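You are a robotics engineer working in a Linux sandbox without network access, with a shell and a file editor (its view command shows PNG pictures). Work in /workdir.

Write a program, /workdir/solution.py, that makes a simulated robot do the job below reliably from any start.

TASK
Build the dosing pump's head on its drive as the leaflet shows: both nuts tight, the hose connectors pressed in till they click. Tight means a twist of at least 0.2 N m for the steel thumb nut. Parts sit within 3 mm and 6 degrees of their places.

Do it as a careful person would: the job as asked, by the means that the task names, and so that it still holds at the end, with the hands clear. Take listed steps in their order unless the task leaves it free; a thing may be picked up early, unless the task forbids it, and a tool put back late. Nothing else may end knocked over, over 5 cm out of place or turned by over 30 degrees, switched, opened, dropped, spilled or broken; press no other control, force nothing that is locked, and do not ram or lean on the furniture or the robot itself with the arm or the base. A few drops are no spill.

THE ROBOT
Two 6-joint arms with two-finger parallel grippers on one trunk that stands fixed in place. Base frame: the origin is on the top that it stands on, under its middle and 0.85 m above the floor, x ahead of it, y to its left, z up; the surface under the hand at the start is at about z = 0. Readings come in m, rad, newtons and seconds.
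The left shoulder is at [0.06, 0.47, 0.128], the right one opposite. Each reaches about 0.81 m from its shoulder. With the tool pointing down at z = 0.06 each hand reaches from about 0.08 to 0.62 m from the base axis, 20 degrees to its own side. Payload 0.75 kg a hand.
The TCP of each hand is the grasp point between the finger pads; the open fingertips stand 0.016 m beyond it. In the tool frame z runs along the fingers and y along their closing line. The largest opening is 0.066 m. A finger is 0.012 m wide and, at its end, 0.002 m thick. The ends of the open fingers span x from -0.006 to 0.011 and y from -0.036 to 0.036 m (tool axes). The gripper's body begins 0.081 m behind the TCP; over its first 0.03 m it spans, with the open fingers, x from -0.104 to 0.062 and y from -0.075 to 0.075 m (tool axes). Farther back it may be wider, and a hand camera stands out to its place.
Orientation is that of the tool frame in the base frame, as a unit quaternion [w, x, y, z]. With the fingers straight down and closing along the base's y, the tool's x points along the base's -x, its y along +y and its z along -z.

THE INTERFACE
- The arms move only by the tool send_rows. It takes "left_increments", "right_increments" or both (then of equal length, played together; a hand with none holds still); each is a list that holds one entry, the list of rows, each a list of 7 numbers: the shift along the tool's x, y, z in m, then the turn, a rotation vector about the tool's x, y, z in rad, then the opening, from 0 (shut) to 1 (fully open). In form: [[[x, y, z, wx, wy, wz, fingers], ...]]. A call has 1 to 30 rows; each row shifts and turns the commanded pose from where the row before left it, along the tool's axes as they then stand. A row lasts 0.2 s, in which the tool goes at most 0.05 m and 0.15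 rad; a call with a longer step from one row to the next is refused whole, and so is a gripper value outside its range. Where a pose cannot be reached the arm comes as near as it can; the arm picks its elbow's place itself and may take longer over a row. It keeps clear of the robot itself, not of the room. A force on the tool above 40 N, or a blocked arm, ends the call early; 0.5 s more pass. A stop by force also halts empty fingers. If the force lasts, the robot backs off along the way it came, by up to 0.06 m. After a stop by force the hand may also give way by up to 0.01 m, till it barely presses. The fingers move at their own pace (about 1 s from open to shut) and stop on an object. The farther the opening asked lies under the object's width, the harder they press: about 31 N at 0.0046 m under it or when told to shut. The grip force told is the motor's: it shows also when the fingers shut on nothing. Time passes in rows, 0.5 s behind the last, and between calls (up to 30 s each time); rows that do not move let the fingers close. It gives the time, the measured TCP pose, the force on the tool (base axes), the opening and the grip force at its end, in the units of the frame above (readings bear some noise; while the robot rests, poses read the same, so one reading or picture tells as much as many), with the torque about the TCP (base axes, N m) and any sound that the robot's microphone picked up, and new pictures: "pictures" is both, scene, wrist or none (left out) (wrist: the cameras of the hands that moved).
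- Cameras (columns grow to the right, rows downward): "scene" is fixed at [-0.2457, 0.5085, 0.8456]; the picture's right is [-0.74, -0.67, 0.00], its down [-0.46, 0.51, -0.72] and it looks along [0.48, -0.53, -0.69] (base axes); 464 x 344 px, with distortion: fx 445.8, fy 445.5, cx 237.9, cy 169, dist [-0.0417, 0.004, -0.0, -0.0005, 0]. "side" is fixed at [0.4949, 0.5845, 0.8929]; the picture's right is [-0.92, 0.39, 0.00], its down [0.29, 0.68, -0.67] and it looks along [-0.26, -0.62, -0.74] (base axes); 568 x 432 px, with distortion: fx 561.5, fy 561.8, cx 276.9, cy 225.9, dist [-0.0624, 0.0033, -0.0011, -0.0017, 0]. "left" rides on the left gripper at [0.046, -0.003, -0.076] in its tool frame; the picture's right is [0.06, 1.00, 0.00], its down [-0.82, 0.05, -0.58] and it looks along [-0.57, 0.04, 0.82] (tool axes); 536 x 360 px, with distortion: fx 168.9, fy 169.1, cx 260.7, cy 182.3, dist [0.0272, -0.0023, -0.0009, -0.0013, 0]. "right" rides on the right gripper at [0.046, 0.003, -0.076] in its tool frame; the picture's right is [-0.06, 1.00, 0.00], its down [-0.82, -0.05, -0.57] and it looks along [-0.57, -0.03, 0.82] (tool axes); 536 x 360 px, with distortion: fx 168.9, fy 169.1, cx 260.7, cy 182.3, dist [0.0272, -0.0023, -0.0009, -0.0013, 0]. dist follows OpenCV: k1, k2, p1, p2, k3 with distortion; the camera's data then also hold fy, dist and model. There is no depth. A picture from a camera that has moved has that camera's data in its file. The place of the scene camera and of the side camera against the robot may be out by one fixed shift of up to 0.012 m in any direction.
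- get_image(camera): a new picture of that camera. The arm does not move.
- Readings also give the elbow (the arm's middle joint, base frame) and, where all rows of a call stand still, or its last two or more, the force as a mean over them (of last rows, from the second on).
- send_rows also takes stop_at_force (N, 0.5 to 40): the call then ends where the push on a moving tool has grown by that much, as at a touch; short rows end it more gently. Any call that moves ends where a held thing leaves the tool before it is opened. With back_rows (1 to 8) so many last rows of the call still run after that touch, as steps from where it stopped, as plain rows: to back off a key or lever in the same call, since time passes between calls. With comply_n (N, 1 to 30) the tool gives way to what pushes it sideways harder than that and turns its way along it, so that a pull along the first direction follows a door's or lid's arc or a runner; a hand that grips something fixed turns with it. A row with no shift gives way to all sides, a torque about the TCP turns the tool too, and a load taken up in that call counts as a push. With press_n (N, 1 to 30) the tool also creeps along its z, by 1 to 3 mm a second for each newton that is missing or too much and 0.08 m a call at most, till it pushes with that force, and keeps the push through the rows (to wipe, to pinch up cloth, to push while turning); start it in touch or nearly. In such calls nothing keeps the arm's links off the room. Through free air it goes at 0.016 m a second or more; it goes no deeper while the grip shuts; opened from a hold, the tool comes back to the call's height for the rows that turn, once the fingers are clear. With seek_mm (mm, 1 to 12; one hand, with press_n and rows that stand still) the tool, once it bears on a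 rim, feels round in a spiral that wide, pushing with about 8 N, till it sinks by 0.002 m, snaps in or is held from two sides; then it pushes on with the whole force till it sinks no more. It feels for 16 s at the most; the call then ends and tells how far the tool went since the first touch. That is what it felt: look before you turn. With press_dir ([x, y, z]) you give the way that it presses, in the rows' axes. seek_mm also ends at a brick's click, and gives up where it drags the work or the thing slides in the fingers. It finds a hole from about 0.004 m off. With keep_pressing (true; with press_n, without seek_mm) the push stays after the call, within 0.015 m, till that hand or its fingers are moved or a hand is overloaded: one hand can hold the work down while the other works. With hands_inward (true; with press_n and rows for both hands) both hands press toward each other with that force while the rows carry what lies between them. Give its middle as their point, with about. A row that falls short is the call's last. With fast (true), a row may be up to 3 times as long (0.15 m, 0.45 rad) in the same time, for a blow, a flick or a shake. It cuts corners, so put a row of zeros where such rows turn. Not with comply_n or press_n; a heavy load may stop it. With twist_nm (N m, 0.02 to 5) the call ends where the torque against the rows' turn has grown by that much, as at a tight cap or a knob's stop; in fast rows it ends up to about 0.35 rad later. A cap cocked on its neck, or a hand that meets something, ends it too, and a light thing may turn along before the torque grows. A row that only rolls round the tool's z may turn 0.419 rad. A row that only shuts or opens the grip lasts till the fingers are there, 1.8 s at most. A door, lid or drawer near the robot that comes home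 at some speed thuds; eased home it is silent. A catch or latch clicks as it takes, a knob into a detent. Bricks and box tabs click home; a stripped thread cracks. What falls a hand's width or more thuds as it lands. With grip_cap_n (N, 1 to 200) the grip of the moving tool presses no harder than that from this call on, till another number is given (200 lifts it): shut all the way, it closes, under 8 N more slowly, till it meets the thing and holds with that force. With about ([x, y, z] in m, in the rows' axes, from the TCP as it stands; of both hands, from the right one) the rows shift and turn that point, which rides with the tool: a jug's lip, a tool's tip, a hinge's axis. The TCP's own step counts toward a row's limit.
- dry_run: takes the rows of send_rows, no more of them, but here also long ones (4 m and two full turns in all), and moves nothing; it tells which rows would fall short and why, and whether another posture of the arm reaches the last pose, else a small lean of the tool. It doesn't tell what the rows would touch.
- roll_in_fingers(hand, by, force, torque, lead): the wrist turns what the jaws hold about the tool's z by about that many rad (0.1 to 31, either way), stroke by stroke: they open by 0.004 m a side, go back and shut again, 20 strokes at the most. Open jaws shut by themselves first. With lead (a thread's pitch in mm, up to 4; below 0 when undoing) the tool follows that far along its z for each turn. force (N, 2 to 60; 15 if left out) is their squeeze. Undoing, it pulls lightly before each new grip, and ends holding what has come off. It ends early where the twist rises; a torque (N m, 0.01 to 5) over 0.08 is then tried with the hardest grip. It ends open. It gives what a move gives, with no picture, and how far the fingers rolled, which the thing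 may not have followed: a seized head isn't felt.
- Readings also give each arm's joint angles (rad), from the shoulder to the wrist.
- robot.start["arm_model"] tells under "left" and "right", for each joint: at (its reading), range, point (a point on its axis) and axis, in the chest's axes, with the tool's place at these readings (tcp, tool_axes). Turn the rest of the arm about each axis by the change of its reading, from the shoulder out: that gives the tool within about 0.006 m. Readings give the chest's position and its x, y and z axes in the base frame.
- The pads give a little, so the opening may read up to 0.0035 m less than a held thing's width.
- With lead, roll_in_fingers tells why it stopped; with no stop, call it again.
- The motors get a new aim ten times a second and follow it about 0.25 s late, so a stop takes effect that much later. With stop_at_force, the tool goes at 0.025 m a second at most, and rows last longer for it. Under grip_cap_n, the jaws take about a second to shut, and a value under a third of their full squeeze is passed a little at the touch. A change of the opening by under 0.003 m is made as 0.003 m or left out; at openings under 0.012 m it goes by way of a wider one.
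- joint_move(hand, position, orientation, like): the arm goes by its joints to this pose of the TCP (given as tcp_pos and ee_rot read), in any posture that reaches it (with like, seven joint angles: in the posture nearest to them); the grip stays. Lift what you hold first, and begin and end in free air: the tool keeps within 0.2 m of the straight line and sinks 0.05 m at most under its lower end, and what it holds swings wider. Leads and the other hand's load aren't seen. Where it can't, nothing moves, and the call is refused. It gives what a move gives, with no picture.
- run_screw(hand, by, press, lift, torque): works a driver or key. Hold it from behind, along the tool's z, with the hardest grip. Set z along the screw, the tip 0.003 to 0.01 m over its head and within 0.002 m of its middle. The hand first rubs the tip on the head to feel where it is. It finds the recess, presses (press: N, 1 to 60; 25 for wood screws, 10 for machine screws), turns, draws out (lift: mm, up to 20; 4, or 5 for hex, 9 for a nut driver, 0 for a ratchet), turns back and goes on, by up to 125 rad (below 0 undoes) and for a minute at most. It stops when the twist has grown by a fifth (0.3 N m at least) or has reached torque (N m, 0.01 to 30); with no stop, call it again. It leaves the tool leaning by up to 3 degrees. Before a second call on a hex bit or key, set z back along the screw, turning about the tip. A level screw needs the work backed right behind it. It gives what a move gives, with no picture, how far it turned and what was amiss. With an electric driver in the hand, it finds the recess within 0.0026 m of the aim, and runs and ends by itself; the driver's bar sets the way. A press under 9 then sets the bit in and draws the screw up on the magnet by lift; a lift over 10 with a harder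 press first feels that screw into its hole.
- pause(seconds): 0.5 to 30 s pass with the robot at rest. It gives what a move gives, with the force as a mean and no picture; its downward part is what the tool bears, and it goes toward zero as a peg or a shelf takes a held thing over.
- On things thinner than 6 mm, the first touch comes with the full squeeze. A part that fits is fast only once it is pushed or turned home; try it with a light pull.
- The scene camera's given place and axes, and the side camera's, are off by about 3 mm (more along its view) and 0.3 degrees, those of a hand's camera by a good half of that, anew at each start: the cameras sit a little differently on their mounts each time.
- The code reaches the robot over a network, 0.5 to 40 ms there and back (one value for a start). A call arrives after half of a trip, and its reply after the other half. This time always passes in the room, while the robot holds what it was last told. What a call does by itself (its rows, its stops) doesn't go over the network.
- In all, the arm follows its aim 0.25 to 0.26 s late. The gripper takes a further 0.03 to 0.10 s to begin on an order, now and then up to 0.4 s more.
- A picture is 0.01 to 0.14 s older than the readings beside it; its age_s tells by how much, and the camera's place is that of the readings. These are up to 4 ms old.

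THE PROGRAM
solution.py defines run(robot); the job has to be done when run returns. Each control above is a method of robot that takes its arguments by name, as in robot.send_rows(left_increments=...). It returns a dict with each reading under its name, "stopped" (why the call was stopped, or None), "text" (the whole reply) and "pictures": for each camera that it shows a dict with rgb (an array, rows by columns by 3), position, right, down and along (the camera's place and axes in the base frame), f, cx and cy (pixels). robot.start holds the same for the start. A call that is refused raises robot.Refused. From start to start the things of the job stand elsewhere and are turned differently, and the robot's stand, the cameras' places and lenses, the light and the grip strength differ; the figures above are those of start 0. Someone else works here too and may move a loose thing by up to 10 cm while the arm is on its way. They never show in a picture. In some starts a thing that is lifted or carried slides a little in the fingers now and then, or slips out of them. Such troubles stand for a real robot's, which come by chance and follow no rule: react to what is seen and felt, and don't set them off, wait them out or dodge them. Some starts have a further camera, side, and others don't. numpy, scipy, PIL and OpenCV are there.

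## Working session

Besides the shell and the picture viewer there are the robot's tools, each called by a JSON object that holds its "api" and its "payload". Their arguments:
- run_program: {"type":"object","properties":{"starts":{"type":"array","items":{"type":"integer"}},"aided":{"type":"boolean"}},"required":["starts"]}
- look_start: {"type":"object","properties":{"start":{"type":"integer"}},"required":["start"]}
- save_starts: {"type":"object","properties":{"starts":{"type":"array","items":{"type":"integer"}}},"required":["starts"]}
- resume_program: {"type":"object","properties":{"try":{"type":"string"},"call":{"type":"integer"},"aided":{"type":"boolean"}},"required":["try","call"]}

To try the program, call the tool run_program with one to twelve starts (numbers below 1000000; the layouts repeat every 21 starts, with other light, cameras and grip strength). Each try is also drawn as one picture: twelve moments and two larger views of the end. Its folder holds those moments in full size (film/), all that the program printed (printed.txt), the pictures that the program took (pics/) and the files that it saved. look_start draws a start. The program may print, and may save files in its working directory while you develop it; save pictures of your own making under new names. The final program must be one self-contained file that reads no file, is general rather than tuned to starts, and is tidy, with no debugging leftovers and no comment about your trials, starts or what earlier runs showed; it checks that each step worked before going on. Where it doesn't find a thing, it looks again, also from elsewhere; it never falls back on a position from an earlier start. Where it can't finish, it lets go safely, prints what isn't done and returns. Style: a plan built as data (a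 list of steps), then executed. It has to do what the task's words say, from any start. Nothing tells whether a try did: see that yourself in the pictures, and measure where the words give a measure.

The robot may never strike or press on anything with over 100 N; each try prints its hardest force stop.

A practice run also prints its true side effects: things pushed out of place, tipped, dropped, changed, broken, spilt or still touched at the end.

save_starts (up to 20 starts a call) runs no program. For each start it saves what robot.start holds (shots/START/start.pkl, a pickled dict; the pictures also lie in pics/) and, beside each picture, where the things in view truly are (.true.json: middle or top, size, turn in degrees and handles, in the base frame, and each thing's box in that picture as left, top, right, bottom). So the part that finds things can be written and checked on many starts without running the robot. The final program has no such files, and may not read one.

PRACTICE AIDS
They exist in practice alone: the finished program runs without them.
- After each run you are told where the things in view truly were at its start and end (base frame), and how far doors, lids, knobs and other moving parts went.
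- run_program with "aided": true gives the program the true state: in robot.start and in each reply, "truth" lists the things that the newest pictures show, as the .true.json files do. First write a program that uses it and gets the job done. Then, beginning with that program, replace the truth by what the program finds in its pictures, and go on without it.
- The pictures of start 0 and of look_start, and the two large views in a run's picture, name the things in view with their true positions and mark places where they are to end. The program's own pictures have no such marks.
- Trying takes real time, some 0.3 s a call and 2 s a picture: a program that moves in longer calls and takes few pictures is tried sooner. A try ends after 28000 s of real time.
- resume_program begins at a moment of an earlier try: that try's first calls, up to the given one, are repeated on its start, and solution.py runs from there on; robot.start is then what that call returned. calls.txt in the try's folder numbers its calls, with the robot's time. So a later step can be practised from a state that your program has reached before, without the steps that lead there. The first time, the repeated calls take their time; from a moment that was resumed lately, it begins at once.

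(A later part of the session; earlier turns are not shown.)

```bash
cd /workdir && ls && wc -l s/*.py
```

```text
an1.py
armcal.py
ba1.py
ba2.py
ba3.py
ba4.py
build.py
cam.py
dev.py
ed.py
edge.py
kin.py
off.py
pics
rect.py
runs
s
shots
solution.py
src
start0
t1.py
t10.py
t11.py
t12.py
t13.py
t14.py
t15.py
t16.py
t17.py
t18.py
t19.py
t2.py
t20.py
t21.py
t3.py
t4.py
t5.py
t6.py
t7.py
t8.py
t9.py
tl.py
v
v.sh
x
   97 s/10_geo.py
  292 s/20_shape.py
  149 s/30_vision.py
  221 s/40_calib.py
  168 s/50_arm.py
  321 s/60_plan.py
  188 s/65_find.py
  606 s/70_job.py
 2042 total
```

```bash
cd /workdir && cat s/70_job.py
```

```text
# ---------------------------------------------------------------------------------- the plan

@dataclass(frozen=True)
class Step:
    name: str
    action: str             # 'fit', 'tighten' or 'press'
    kind: str
    place: tuple            # of the part's origin when the step is done
    yaws: tuple = ANY_YAW   # that the part may have there, in degrees
    depth: float = 0.0      # as for a seat
    drop: float = 0.0
    lean: float = STEEPEST
    on_rotor: bool = False  # whether the place turns with the rotor


QUARTERS = (0, 90, 180, 270)
PLAN = [
    Step('rotor on the shaft', 'fit', 'rotor', (0, 0, 75.4), QUARTERS, depth=38, on_rotor=True),
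    *(Step(f'roller {n} on its pin', 'fit', 'roller', (*pin, 88.3), depth=25.2, drop=14, lean=32 * DEG, on_rotor=True)
      for n, pin in enumerate(PINS, 1)),
    Step('disc on the pins', 'fit', 'disc', (0, 0, 101.2), QUARTERS, depth=12.2, on_rotor=True),
    Step('cassette on the studs', 'fit', 'cassette', (0, 0, DRIVE_TOP), (0,), depth=56),
    Step('cover on the studs', 'fit', 'cover', (0, 0, 109), (0, 180), depth=17),
    *(step for n, stud in enumerate(STUDS, 1) for step in (
        Step(f'nut {n} on its stud', 'fit', 'nut', (*stud, 129.3), depth=4.7, lean=17 * DEG),
        Step(f'nut {n} tight', 'tighten', 'nut', (*stud, 122.7), depth=11.3))),
    *(Step(f'connector {n} pressed in', 'press', 'connector', (*port, 117.3), depth=10, lean=8 * DEG)
      for n, port in enumerate(PORTS, 1)),
]

# Where each hand looks over the table from: x, y and the tool's pitch in degrees.
SURVEY = {'left': [(20, 195, 0), (105, 215, 0), (-80, 195, 0), (-90, 80, 0), (-165, 230, -20)],
          'right': [(20, -175, 0), (-90, -25, 0), (15, -5, 0), (90, -15, 0), (110, -160, 0), (90, -300, 0),
                    (-30, -320, 0), (-90, -200, 0), (-175, -220, -25)]}
PARKED = {'left': pose((330, 440, 270), facing(0)), 'right': pose((330, -440, 270), facing(0))}     # base frame
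# The tops of mounted parts, on which a part that has slipped may come to lie.
TOPS = {'rotor': 79.8, 'disc': 105.6, 'cassette': 109.0, 'cover': 115.0}

# Where a part is aimed beside the seat's middle, tap by tap, until it goes in.
AIMS = [(0, 0), (0, 0), (.7, 0), (-.7, 0), (0, .7), (0, -.7), (1, 1), (-1, -1), (1, -1), (-1, 1),
        (1.8, 0), (-1.8, 0), (0, 1.8), (0, -1.8)]
# How a part may have slid in the fingers: how far down, and how far it has turned between them.
SLIDES = [(0, 0), (3, 0), (7, 0), (-3, 0), (1, .2), (1, -.2)]
SEEN = .45          # a part whose fit scores this much is taken to be there
TIGHT = .2          # the least twist of a tight nut, in N m
STROKE = 2.85       # how far the wrist rolls either way
FREE_STROKES = 6    # that a nut takes at least before it bears on the cover
NUT_OPENING = 42    # leaves room for the fingers to go round the nut
SETBACKS = 12       # how often steps may fail before the job is given up


@dataclass
class Load:
    """A part in the fingers."""
    arm: Arm
    part: Part
    handle: Handle
    hold: np.ndarray        # the part's pose in the tool frame
    source: np.ndarray      # the tool's pose when it was gripped
    aloft: bool = False     # whether it would fall if it were let go


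class Job:
    def __init__(self, robot):
        self.robot = robot
        self.calibration = Calibration(robot.start)
        self.arms = {hand: Arm(robot, hand, self.calibration) for hand in HANDS}
        self.leaflet = pose((140, 50, 0), LEANING_BACK)     # until it has been seen
        self.loose, self.refuted, self.done = [], [], []
        self.drive, self.rotor_yaw, self.load = np.eye(4), 0.0, None
        self.surveys, self.surveyed, self.unchecked = 0, False, []

    # What is where

    @property
    def to_do(self):
        return [step for step in PLAN if step not in self.done]

    def home(self, step):
        return self.drive @ pose(R=turn(self.rotor_yaw * step.on_rotor * Z)) @ pose(step.place)

    def mounted(self, on_rotor=(False, True)):
        """The parts that are in their final places."""
        return [(SHAPES[step.kind], self.home(step)) for step in self.done
                if step.on_rotor in on_rotor and step is final(step)]

    @property
    def head(self):
        return Group([(DRIVE, self.drive)] + self.mounted([False]))

    @property
    def landmarks(self):
        return Group([(BOARD, np.eye(4)), (BLOCK, np.eye(4)), (DRIVE, self.drive)] + self.mounted())

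    def seat(self, step):
        holder = Group(self.mounted([True])) if step.on_rotor and self.done else self.head
        return Seat(turned_poses(step.kind, self.home(step), step.yaws), step.depth, step.drop, step.lean, holder)

    def bodies(self, but=None):
        return [(ROOM, self.calibration.base), (TABLE, np.eye(4))] + self.blockers(but)

    def blockers(self, but=None):
        loose = [part.body for part in self.loose if part is not but]
        return self.landmarks.bodies + [(LEAFLET, self.leaflet)] + loose

    # Seeing

    def locate(self, shot, learn=True):
        blockers = [part.body for part in self.loose]
        return self.calibration.locate(shot, self.landmarks, blockers, bool(self.load), learn and not self.load)

    def offset_of(self, group, views, play, turn_play):
        """The move, within some play, that takes bodies from where they are taken to be to where they are seen."""
        shapes = [shape for shape, _ in group.bodies]
        blockers = [body for body in self.blockers() if body[0] not in shapes]
        prior = spread([play, play, .3], [.002, .002, turn_play])
        reaches = [r for r in (13, 9, 6) if r < 2 * play] + [4, 2.5, 1.5]
        pivot = apply(group.bodies[0][1], shapes[0].skin.mean(0))
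        fit = fit_shape(group, np.eye(4), views, prior, reaches, blockers, pivot)
        self.note = f'holder {fit.score:.2f}/{fit.count} {fit.T[:3, 3].round(1)} {heading(fit.T[:3, 0]) / DEG:.1f}'  #D
        return fit.T if fit.score > SEEN and fit.count > 20 else None

    def look(self, arm, holder=None):
        """A view from the hand's camera; with a holder, places in it count from where that really is."""
        if self.load:
            self.load.part.T = arm.tool @ self.load.hold
        view = self.locate(arm.shoot())
        self.note = ''  #D
        if holder and (offset := self.offset_of(holder, [view], 1.5, .03)) is not None:
            view.anchor(offset)
        view.note = self.note  #D
        return view

    def follow_drive(self, views):
        """The drive stands loose on the board: notes where it has been pushed to, and tells whether it was."""
        views = nearest(views, self.drive, 5)
        offset = self.offset_of(self.head, views, 8, .08)
        dbg('drive', self.note)  #D
        if offset is not None:
            moved = offset @ self.drive
        elif (fit := find_drive(views)).score > SEEN:
            moved = fit.T
        else:
            return False
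        if length(twist_to(self.drive, moved) * [1, 1, 0, 0, 0, 50]) < 1.5:
            return False
        self.drive = pose((*moved[:2, 3], 0), turn(heading(moved[:3, 0]) * Z))
        return True

    def follow_rotor(self, view):
        """The rotor has some play on its shaft: notes how it is turned."""
        offset = self.offset_of(Group(self.mounted([True])), [view], .5, .05)
        if offset is not None:
            self.rotor_yaw += heading(offset[:3, 0])
        dbg('rotor', self.note, self.rotor_yaw / DEG)  #D

    def set_up(self):
        """Finds the station, and each camera's true place on its hand."""
        for camera in ('scene', 'side', 'scene'):
            if camera in self.robot.start['pictures']:
                fit = find_station(self.robot.get_image(camera=camera)['pictures'][camera])
                if fit.score > SEEN:
                    break
        else:
            raise Failed('the drive is nowhere to be seen')
        self.calibration.set_station(fit.T[:3, 3], heading(fit.T[:3, 0]))
        self.unchecked = [hand for hand in HANDS
                          if not self.calibration.check_mount(hand, self.robot.start['pictures'][hand])]
        dbg('station', fit.score, fit.T[:3, 3], self.unchecked)  #D

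    def survey(self):
        """Looks over the whole table, each time from other angles, and notes what is where."""
        shots, yaw = [], (0, .3, -.3)[self.surveys % 3]
        self.surveys += 1
        for hand, places in SURVEY.items():
            arm = self.arms[hand]
            for x, y, pitch in places:
                goal = pose((x, y, 200), facing(yaw, pitch * DEG))
                if arm.solve(goal) is not None:
                    self.travel(arm, goal, FULL_OPENING)
                    shots.append(arm.shoot())
                    if hand in self.unchecked and self.calibration.check_mount(hand, shots[-1].picture):
                        self.unchecked.remove(hand)
        self.loose = []
        for _ in range(3):
            for hand in HANDS:
                self.calibration.settle([shot for shot in shots if shot.hand == hand], self.landmarks)
            views = [self.locate(shot, learn=False) for shot in shots]
            if not self.follow_drive(views):
                break
        dbg('survey', *[view.score for view in views], self.unchecked)  #D
        leaflet = find_leaflet(views[::2])
        dbg('leaflet', leaflet.score, leaflet.count, leaflet.T[:3, 3])  #D
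        if leaflet.score > SEEN:
            self.leaflet = leaflet.T
        self.review(self.to_do[0], views)
        self.find_loose([view for view in views if view.located])
        self.surveyed = True
        truth(self)  #D

    def review(self, step, views):
        """Notes what has become of a step that may have been broken off."""
        part = self.seated(step, views)
        if step.action == 'tighten':
            if not part:
                self.done.remove(PLAN[PLAN.index(step) - 1])
        elif part and is_home(part, step):
            self.done.append(step)
        elif part:
            self.loose.append(part)

    def find_loose(self, views):
        """Finds the parts that are still needed: in the block's holes, on the table, or on top of the drive."""
        def missing(parts):
            kinds = [step.kind for step in self.to_do if step.action != 'tighten']
            for kind in (part.kind for part in parts if part.merit > SURE):
                if kind in kinds:
                    kinds.remove(kind)
            return kinds

        if 'connector' in missing(self.loose):
            self.loose += filter(None, (self.standing('connector', seat, views) for seat in stops('connector', False)))
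        wanted = missing(self.loose)
        found = find_parts(views, wanted, WORK_AREA, self.blockers(), self.refuted)
        area = self.drive[:2, 3] - 85, self.drive[:2, 3] + 85
        for floor in [DRIVE_TOP] + [TOPS[step.kind] for step in self.done if step.kind in TOPS]:
            found += find_parts(views, missing(self.loose + found), area, self.blockers(), self.refuted, floor)
        for part in sorted(found, key=lambda part: -part.merit):
            if part.kind in wanted:
                wanted.remove(part.kind)
                self.loose.append(part)

    def standing(self, kind, seat, views):
        """The part that stands on the seat, whether all the way down or not; or None."""
        fits = [fit_shape(SHAPES[kind], shifted(seat.poses[0], z * Z), nearest(views, seat.poses[0], 4),
                          spread([.8, .8, 3], [.02, .02, .05]), (4, 2.5, 1.5), self.blockers())
                for z in np.arange(0, seat.depth + 2, 4)]
        fit = max(fits, key=lambda fit: fit.score - .003 * fit.T[2, 3])
        dbg('on seat', kind, *[f'{f.score:.2f}/{f.count}@{f.T[2, 3]:.1f}' for f in fits[:5]], fit.T[:3, 3], angle(fit.T[:3, 2], Z) / DEG)  #D
        part = Part(kind, fit.T)
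        return part if fit.score > SEEN and fit.count > 15 and seat.holds(part) else None

    def seated(self, step, views):
        """The step's part, if it is on its seat. A roller is known by its hiding the blue rotor round the pin."""
        if step.kind != 'roller':
            return self.standing(step.kind, self.seat(final(step)), views)
        around = np.arange(16) * np.pi / 8
        ring = apply(self.home(step), np.c_[5.5 * np.cos(around), 5.5 * np.sin(around), np.full(16, -7.5)])
        blue = np.concatenate([view.tints(ring, 'blue')[view.shows(ring, self.blockers())]
                               for view in nearest(views, self.home(step), 4)])
        dbg('on pin', len(blue), (blue > .38).mean())  #D
        return Part(step.kind, self.home(step)) if len(blue) > 2 and (blue > .38).mean() < .2 else None

    def refit(self, part, view, play):
        """Fits a loose part anew, given play mm of doubt about its place; tells whether it was seen."""
        tilt = .04 if part.tilt > .05 else .015
        others = LOOKALIKES.get(part.kind, []) * (play > 2 and (part.kind != 'connector' or part.lying))
        fits = [fit_shape(part.shape, T, [view], spread([play, play, .6], [tilt, tilt, play / 30]),
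                          [r for r in (10, 6) if r < 3 * play] + [4, 2.5, 1.5], self.blockers(part))
                for T in [part.T] + [part.T @ other for other in others]]
        fit = max(fits, key=lambda fit: fit.score + .1 * (fit is fits[0]))
        dbg('   refit', view.score, *[f'{f.score:.2f}/{f.count}' for f in fits], twist_to(part.T, fit.T)[:3], twist_to(part.T, fit.T)[3:] / DEG)  #D
        if fit.score > SEEN:
            part.T = fit.T
        return fit.score > SEEN

    def see_load(self, holder=None, first=False):
        """Finds where the held part is now; it may have slid down in the fingers, or turned between them."""
        load, part = self.load, self.load.part
        if load.arm.opening < load.handle.width - 4:
            raise Failed(f'the {part.kind} slipped out of the fingers')
        view = self.look(load.arm, holder)
        axes, centre = np.kron(np.eye(2), view.tool[:3, :3]), np.array(load.handle.centre, float)
        start, blockers = view.tool @ load.hold, self.blockers(part)

        def fit_within(prior, down=0, pitch=0):
            guess = nudged(start @ pose(centre), np.r_[-down * Z, pitch * view.tool[:3, 1]]) @ pose(-centre)
            return fit_shape(part.shape, start, [view], prior, (5, 3, 2, 1.5), blockers, centre, guess)

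        fit = fit_within(axes @ spread([1.2, .5, .8], [.03, .05, .04]) @ axes.T)
        change = axes.T @ twist_to(start @ pose(centre), fit.T @ pose(centre))
        displaced = length(change[[0, 2]]) > 1.3 or abs(change[4]) > 4 * DEG
        dbg('   load', view.score, getattr(view, 'note', ''), f'fit {fit.score:.2f}/{fit.count}', change[:3], change[3:] / DEG, 'at', fit.T[:3, 3], true_of(self, part, fit.T))  #D
        if displaced or fit.score < .55:
            prior = axes @ spread([1, .5, 1], [.04, .25, .05]) @ axes.T + spread([0, 0, 6], [0] * 3)
            slid = max((fit_within(prior, *slide) for slide in SLIDES), key=lambda fit: fit.score)
            e = axes.T @ twist_to(start @ pose(centre), slid.T @ pose(centre)); dbg(f'     slid {slid.score:.2f}', e[:3], round(e[4] / DEG), true_of(self, part, slid.T))  #D
            if slid.score > max(fit.score + (-.02 if displaced else .12), SEEN):
                fit, first = slid, True
        if fit.score < .25:
            raise Failed(f'the {part.kind} does not lie in the fingers as it should')
        if first:
            load.hold = inverse(view.tool) @ fit.T
        part.T = fit.T

    # Moving

    def travel(self, arm, goal, opening=None, then=None):
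        """Takes the tool to the goal through free air, with the other arm out of the way."""
        self.park(*(other for other in self.arms.values() if other is not arm))
        self._travel(arm, goal, opening, then)

    def _travel(self, arm, goal, opening=None, then=None):
        q = arm.solve(goal, margin=.03)
        if q is None:
            raise Failed('a pose is out of reach')
        held = self.load.part if self.load and self.load.arm is arm else None
        load = apply(self.load.hold, held.shape.skin) if held else np.zeros((0, 3))
        path = plan_travel(arm, q, max(arm.opening, opening or 0), self.bodies(held), load)
        arm.follow(path + ([] if then is None else arm.line(then, 15, q)), opening)

    def park(self, *arms):
        for arm in arms:
            goal = self.calibration.base @ PARKED[arm.hand]
            if length((goal - arm.tool)[:3, 3]) > 40:
                self._travel(arm, goal)

    def tool_for(self, goal):
        """The pose of the tool that gives the held part the goal pose; a round part may stay turned as it is."""
        part = self.load.part
        if part.kind in ROUND:
            goal = pose(goal[:3, 3], swing(part.T[:3, 2], goal[:3, 2]) @ part.T[:3, :3])
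        return goal @ inverse(part.T) @ self.load.arm.tool

    def take(self, part, transfer):
        """Grips the part. Returns False, with empty fingers, if it turns out to lie otherwise."""
        arm, handle, expected = transfer.arm, transfer.handle, part.T
        grip = part.T @ transfer.grip
        self.travel(arm, shifted(grip, -APPROACH * grip[:3, 2]), handle.opening)
        view = self.look(arm)
        if not self.refit(part, view, 4):
            self.search_near(part, view)
            return False
        if part.kind in ROUND:
            part.T = pose(part.place, swing(expected[:3, 2], part.T[:3, 2]) @ expected[:3, :3])
        change = twist_to(expected, part.T)
        if length(change[:3]) > 8 or length(change[3:]) > 15 * DEG:
            return False
        for _ in range(5):
            arm.go(nudged(arm.tool, twist_to(view.tool, part.T @ transfer.grip)), 15)
            view = self.look(arm)
            self.refit(part, view, 1)
            miss = twist_to(view.tool, part.T @ transfer.grip)
            dbg('   grip miss', miss[:3], miss[3:] / DEG, true_of(self, part, part.T))  #D
            if length(miss[:3] @ view.tool[:3, :3] * [.7, .5, 1]) < 1.2:
                break
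        arm.set_fingers(0)
        dbg('   gripped', arm.opening, arm.reading('grasp_force'))  #D
        hold = inverse(view.tool) @ part.T
        hold[1, 3] -= apply(hold, np.array(handle.centre, float))[1]        # the fingers centre what they grip
        self.load = Load(arm, part, handle, hold, arm.tool)
        if abs(arm.opening + 1 - handle.width) > 2.5:
            self.refuted.append(Part(part.kind, part.T))
            raise Failed(f'the fingers did not close on the {part.kind}')
        return True

    def search_near(self, part, view):
        """Looks round the place where the part was expected."""
        self.refuted.append(Part(part.kind, part.T))
        area = part.place[:2] - 110, part.place[:2] + 110
        found = find_parts([view], [part.kind], area, self.blockers(part), [])
        if not found or found[0].merit < SURE:
            raise Failed(f'the {part.kind} is not where it was')
        part.T = found[0].T

    def lift(self):
        """Lifts the gripped part clear of what is round it."""
        arm, height = self.load.arm, self.load.part.place[2]
        self.load.aloft = True
        arm.go(shifted(arm.tool, (max(STUD_TOP + 14 - height, 30) if height > 60 else 30) * Z), 15)
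        self.see_load(first=True)

    def line_up(self, goal, holder):
        """Brings the held part to the goal pose in free air."""
        for _ in range(3):
            self.load.arm.go(self.tool_for(goal), 10)
            self.see_load(holder)
            miss = twist_to(self.load.arm.tool, self.tool_for(goal))
            if length((goal - self.load.part.T)[:2, 3]) < .8 and length(miss[3:]) < 1.5 * DEG:
                break

    def lower(self, goal, holder, speed):
        """Lets the held part down toward the goal, and tells how far above it the part stays."""
        self.load.arm.go(self.tool_for(goal), speed, touching=True)
        self.see_load(holder)
        return self.load.part.place[2] - goal[2, 3]

    def enter(self, transfer):
        """Carries the held part over its seat and taps until it goes in."""
        seat, goal = transfer.seat, transfer.goal
        over = shifted(goal, (seat.depth + HOVER) * Z) @ transfer.grip
        self.travel(transfer.arm, over, then=shifted(over, (12 - HOVER) * Z))
        self.see_load(seat.holder)
        for aim in AIMS:
            mouth = shifted(goal, (*aim, seat.depth))
            self.line_up(shifted(mouth, 4 * Z), seat.holder)
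            if not seat.depth:
                return
            sunk = 7 - self.lower(shifted(mouth, -7 * Z), seat.holder, 4)
            dbg('   tap', aim, 'sunk', sunk, 'off', (self.load.part.T - goal)[:2, 3], transfer.arm.reading('force'))  #D
            if sunk > min(3, seat.depth / 2) and seat.holds(self.load.part):
                return
            transfer.arm.go(shifted(transfer.arm.tool, 9 * Z), 10)
            self.see_load(seat.holder)
        raise Failed(f'the {self.load.part.kind} does not go onto its seat')

    def let_down(self, transfer):
        """Lets the held part down the rest of its way, or till it bears on something just short of that."""
        seat = transfer.seat
        for beyond in (0, 2, 5, 8):
            above = self.lower(shifted(transfer.goal, (seat.drop - beyond) * Z), seat.holder, 10) - beyond
            if above < 1.5 or above < 5 and (beyond == 8 or transfer.arm.reading('force')[2] > 10):
                return
        raise Failed(f'the {self.load.part.kind} sticks on its way down')

    def press_home(self, transfer):
        """Presses the held connector down, harder and harder, until it clicks."""
        arm, part, correction = transfer.arm, self.load.part, np.zeros(3)
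        self.load.aloft = False
        for force in (6, 12, 17, 21, 24, 27, 30, 33):
            arm.press(self.tool_for(pose(np.r_[transfer.goal[:2, 3], part.place[2]] + correction)), force)
            dbg('   press', force, extra(arm.reply), arm.reading('force'))  #D
            if 'snap' in arm.reply['text'] or 'click' in arm.reply['text']:
                return
            self.see_load(transfer.seat.holder)
            correction[:2] -= .6 * (part.T - transfer.goal)[:2, 3]
        if part.place[2] > transfer.goal[2, 3] + 1:
            raise Failed('the connector does not click')

    def let_go(self, arm, opening):
        """Takes the push off what is held, opens the fingers and draws them up."""
        self.load = None
        arm.press(arm.tool, 0)
        arm.set_fingers(opening)
        arm.go(shifted(arm.tool, 40 * Z), 15)

    # The steps

    def mount(self, step):
        """Takes a part of the step's kind to its seat, by way of stops if one grip won't do."""
        for _ in range(10):
            seat = self.seat(step)
            part, route = self.choose(step.kind, seat)
            transfer = route[0]
            dbg('== route', step.name, part.place, [(t.arm.hand, round(t.cost, 1), t.goal[:3, 3].round().tolist(), round(angle((t.goal @ t.grip)[:3, 2], -Z) / DEG)) for t in route])  #D
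            if not self.take(part, transfer):
                continue
            pressing = transfer.seat is seat and step.action == 'press'
            if not (pressing and seat.holds(part)):
                self.lift()
                self.enter(transfer)
            (self.press_home if pressing else self.let_down)(transfer)
            self.let_go(transfer.arm, transfer.handle.opening)
            if transfer.seat is seat:
                self.loose.remove(part)
                return self.check(step, transfer.arm)
            upright = swing(part.T[:3, 2], transfer.goal[:3, 2]) @ part.T[:3, :3]
            part.T = pose(np.r_[part.place[:2], transfer.goal[2, 3]], upright)
            self.refit(part, self.look(transfer.arm, transfer.seat.holder), 2)
        raise Failed(f'the {step.kind} could not be brought to its seat')

    def check(self, step, arm):
        """Looks whether the step's part sits in its place, and ticks the step off."""
        view = self.look(arm, self.head)
        part = self.seated(step, [view])
        if not (part and is_home(part, step)):
            raise Failed(f'the {step.kind} does not sit in its place')
        self.done.append(step)
        if step.on_rotor:
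            self.follow_rotor(view)

    def choose(self, kind, seat):
        """The loose part of this kind that is easiest to bring to the seat, with its route."""
        best = None, None
        for part in sorted((part for part in self.loose if part.kind == kind),
                           key=lambda part: (part.merit < SURE, part.place[2] < 60, abs(np.sin(part.tilt)))):
            if best[0] and part.merit < SURE:
                break
            route = Planner(self.arms.values(), self.bodies(part)).route(part, seat)
            if route_cost(route) < route_cost(best[1]):
                best = part, route
            if route_cost(route) < EASY + HANDLING:
                break
        if not best[0]:
            raise Failed(f'no {kind} was found that a hand can bring to its seat')
        return best

    def tighten(self, step):
        """Screws a nut down in long strokes, then wrings it in short ones until it takes the full twist."""
        arm, over = self.arms['right'], pose(self.home(step)[:3, 3] + 14.8 * Z, facing(0))
        spin, bearing, twists = -STROKE, False, []
        start = arm.rolled(over, spin)
        self.travel(arm, shifted(start, APPROACH * Z), NUT_OPENING, then=shifted(start, 12 * Z))
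        for stroke in range(20):
            self.grip_nut(arm, arm.rolled(over, spin))
            if bearing:
                twists.append(self.wring(arm))
                bearing = twists[-1] > TIGHT / 2
            else:
                arm.roll(STROKE - arm.spin, .4 if stroke < FREE_STROKES else .21, twist_nm=.7 * TIGHT)
                bearing = bool(arm.reply['stopped'])
            dbg('   stroke', stroke, arm.spin, arm.opening, arm.reading('wrist_torque'), arm.reading('force'), bearing)  #D
            if is_tight(twists):
                self.let_go(arm, NUT_OPENING)
                return self.check(step, arm)
            arm.press(arm.tool, 0)
            arm.set_fingers(NUT_OPENING)
            if length((arm.tool - over)[:3, 3]) > 4:
                arm.go(arm.rolled(over, arm.spin), 10)
            spin = np.clip(arm.spin, -STROKE, STROKE - .5) if bearing else -STROKE
            arm.roll(spin - arm.spin, .4)
        raise Failed('the nut does not get tight')

    def grip_nut(self, arm, goal):
        """Centres the hand on the nut, grips it and leans on it lightly, so that the thread takes."""
        view = self.look(arm, self.head)
        for _ in range(4):
            miss = twist_to(view.tool, goal)
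            dbg('   centre', view.score, view.note, miss[:3])  #D
            if length(miss[:2]) < 1.3 and abs(miss[2]) < 1.8:
                break
            arm.go(nudged(arm.tool, miss), 10)
            view = self.look(arm, self.head)
        arm.set_fingers(0)
        if abs(arm.opening + 1 - HANDLES['nut'].width) > 2.5:
            raise Failed('the fingers did not close on the nut')
        arm.press(arm.tool, 3)

    def wring(self, arm):
        """Turns the gripped nut on a little, and tells the twist that it holds against that."""
        twists = []
        while len(twists) < 3 and (len(twists) < 2 or arm.opening > HANDLES['nut'].width - 2):
            arm.roll(.14, .04)
            twists.append(-np.array(arm.reading('wrist_torque')) @ arm.tool[:3, 2])
        dbg('   wring', *twists, arm.lag[5])  #D
        return np.mean(twists[-2:])

    def recover(self):
        """After a setback: puts back what is held aloft, and draws the hands up."""
        load = self.load
        if load and load.aloft and load.arm.opening > 4:
            for _ in range(2):
                with suppress(Failed):
                    if load.part.place[2] < STUD_TOP + 14:
                        self.lift()
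                with suppress(Failed):
                    self.travel(load.arm, shifted(load.source, APPROACH * Z))
                    load.arm.go(load.source, 10, touching=True)
                    break
        self.load = None
        for arm in self.arms.values():
            if arm.tool[2, 3] < 190:
                with suppress(Failed):
                    self.let_go(arm, max(arm.asked_opening, arm.opening + 10 * (not arm.asked_opening)))

    def work(self):
        self.set_up()
        setbacks = 0
        while self.to_do:
            step = self.to_do[0]
            try:
                if self.surveyed:
                    (self.tighten if step.action == 'tighten' else self.mount)(step)
                    print('done:', step.name)
                else:
                    self.survey()
                checkpoint(self)  #D
            except Failed as setback:
                print('setback:', setback)
                setbacks, self.surveyed = setbacks + 1, False
                self.recover()
                if setbacks > SETBACKS:
                    raise


def final(step):
    """The last step that deals with the same part."""
    return [other for other in PLAN if (other.kind, other.place[:2]) == (step.kind, step.place[:2])][-1]


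def nearest(views, T, count):
    return sorted(views, key=lambda view: length(view.eye - T[:3, 3]))[:count]


def is_home(part, step):
    return part.place[2] - step.place[2] < 2.2 and part.tilt < 5 * DEG


def is_tight(twists):
    """The joint's friction reads as twist too, so it takes two wrings well over the mark, or many just over it."""
    return sum(twist > 1.3 * TIGHT for twist in twists) >= 2 or len(twists) >= 5 and np.mean(twists[-3:]) > 1.1 * TIGHT


def run(robot):
    job = Job(robot)
    try:
        job.work()
    except Failed as reason:
        print('given up:', reason)
    for step in job.to_do:
        print('not done:', step.name)
    for arm in job.arms.values():
        with suppress(Failed):
            job.park(arm)
```

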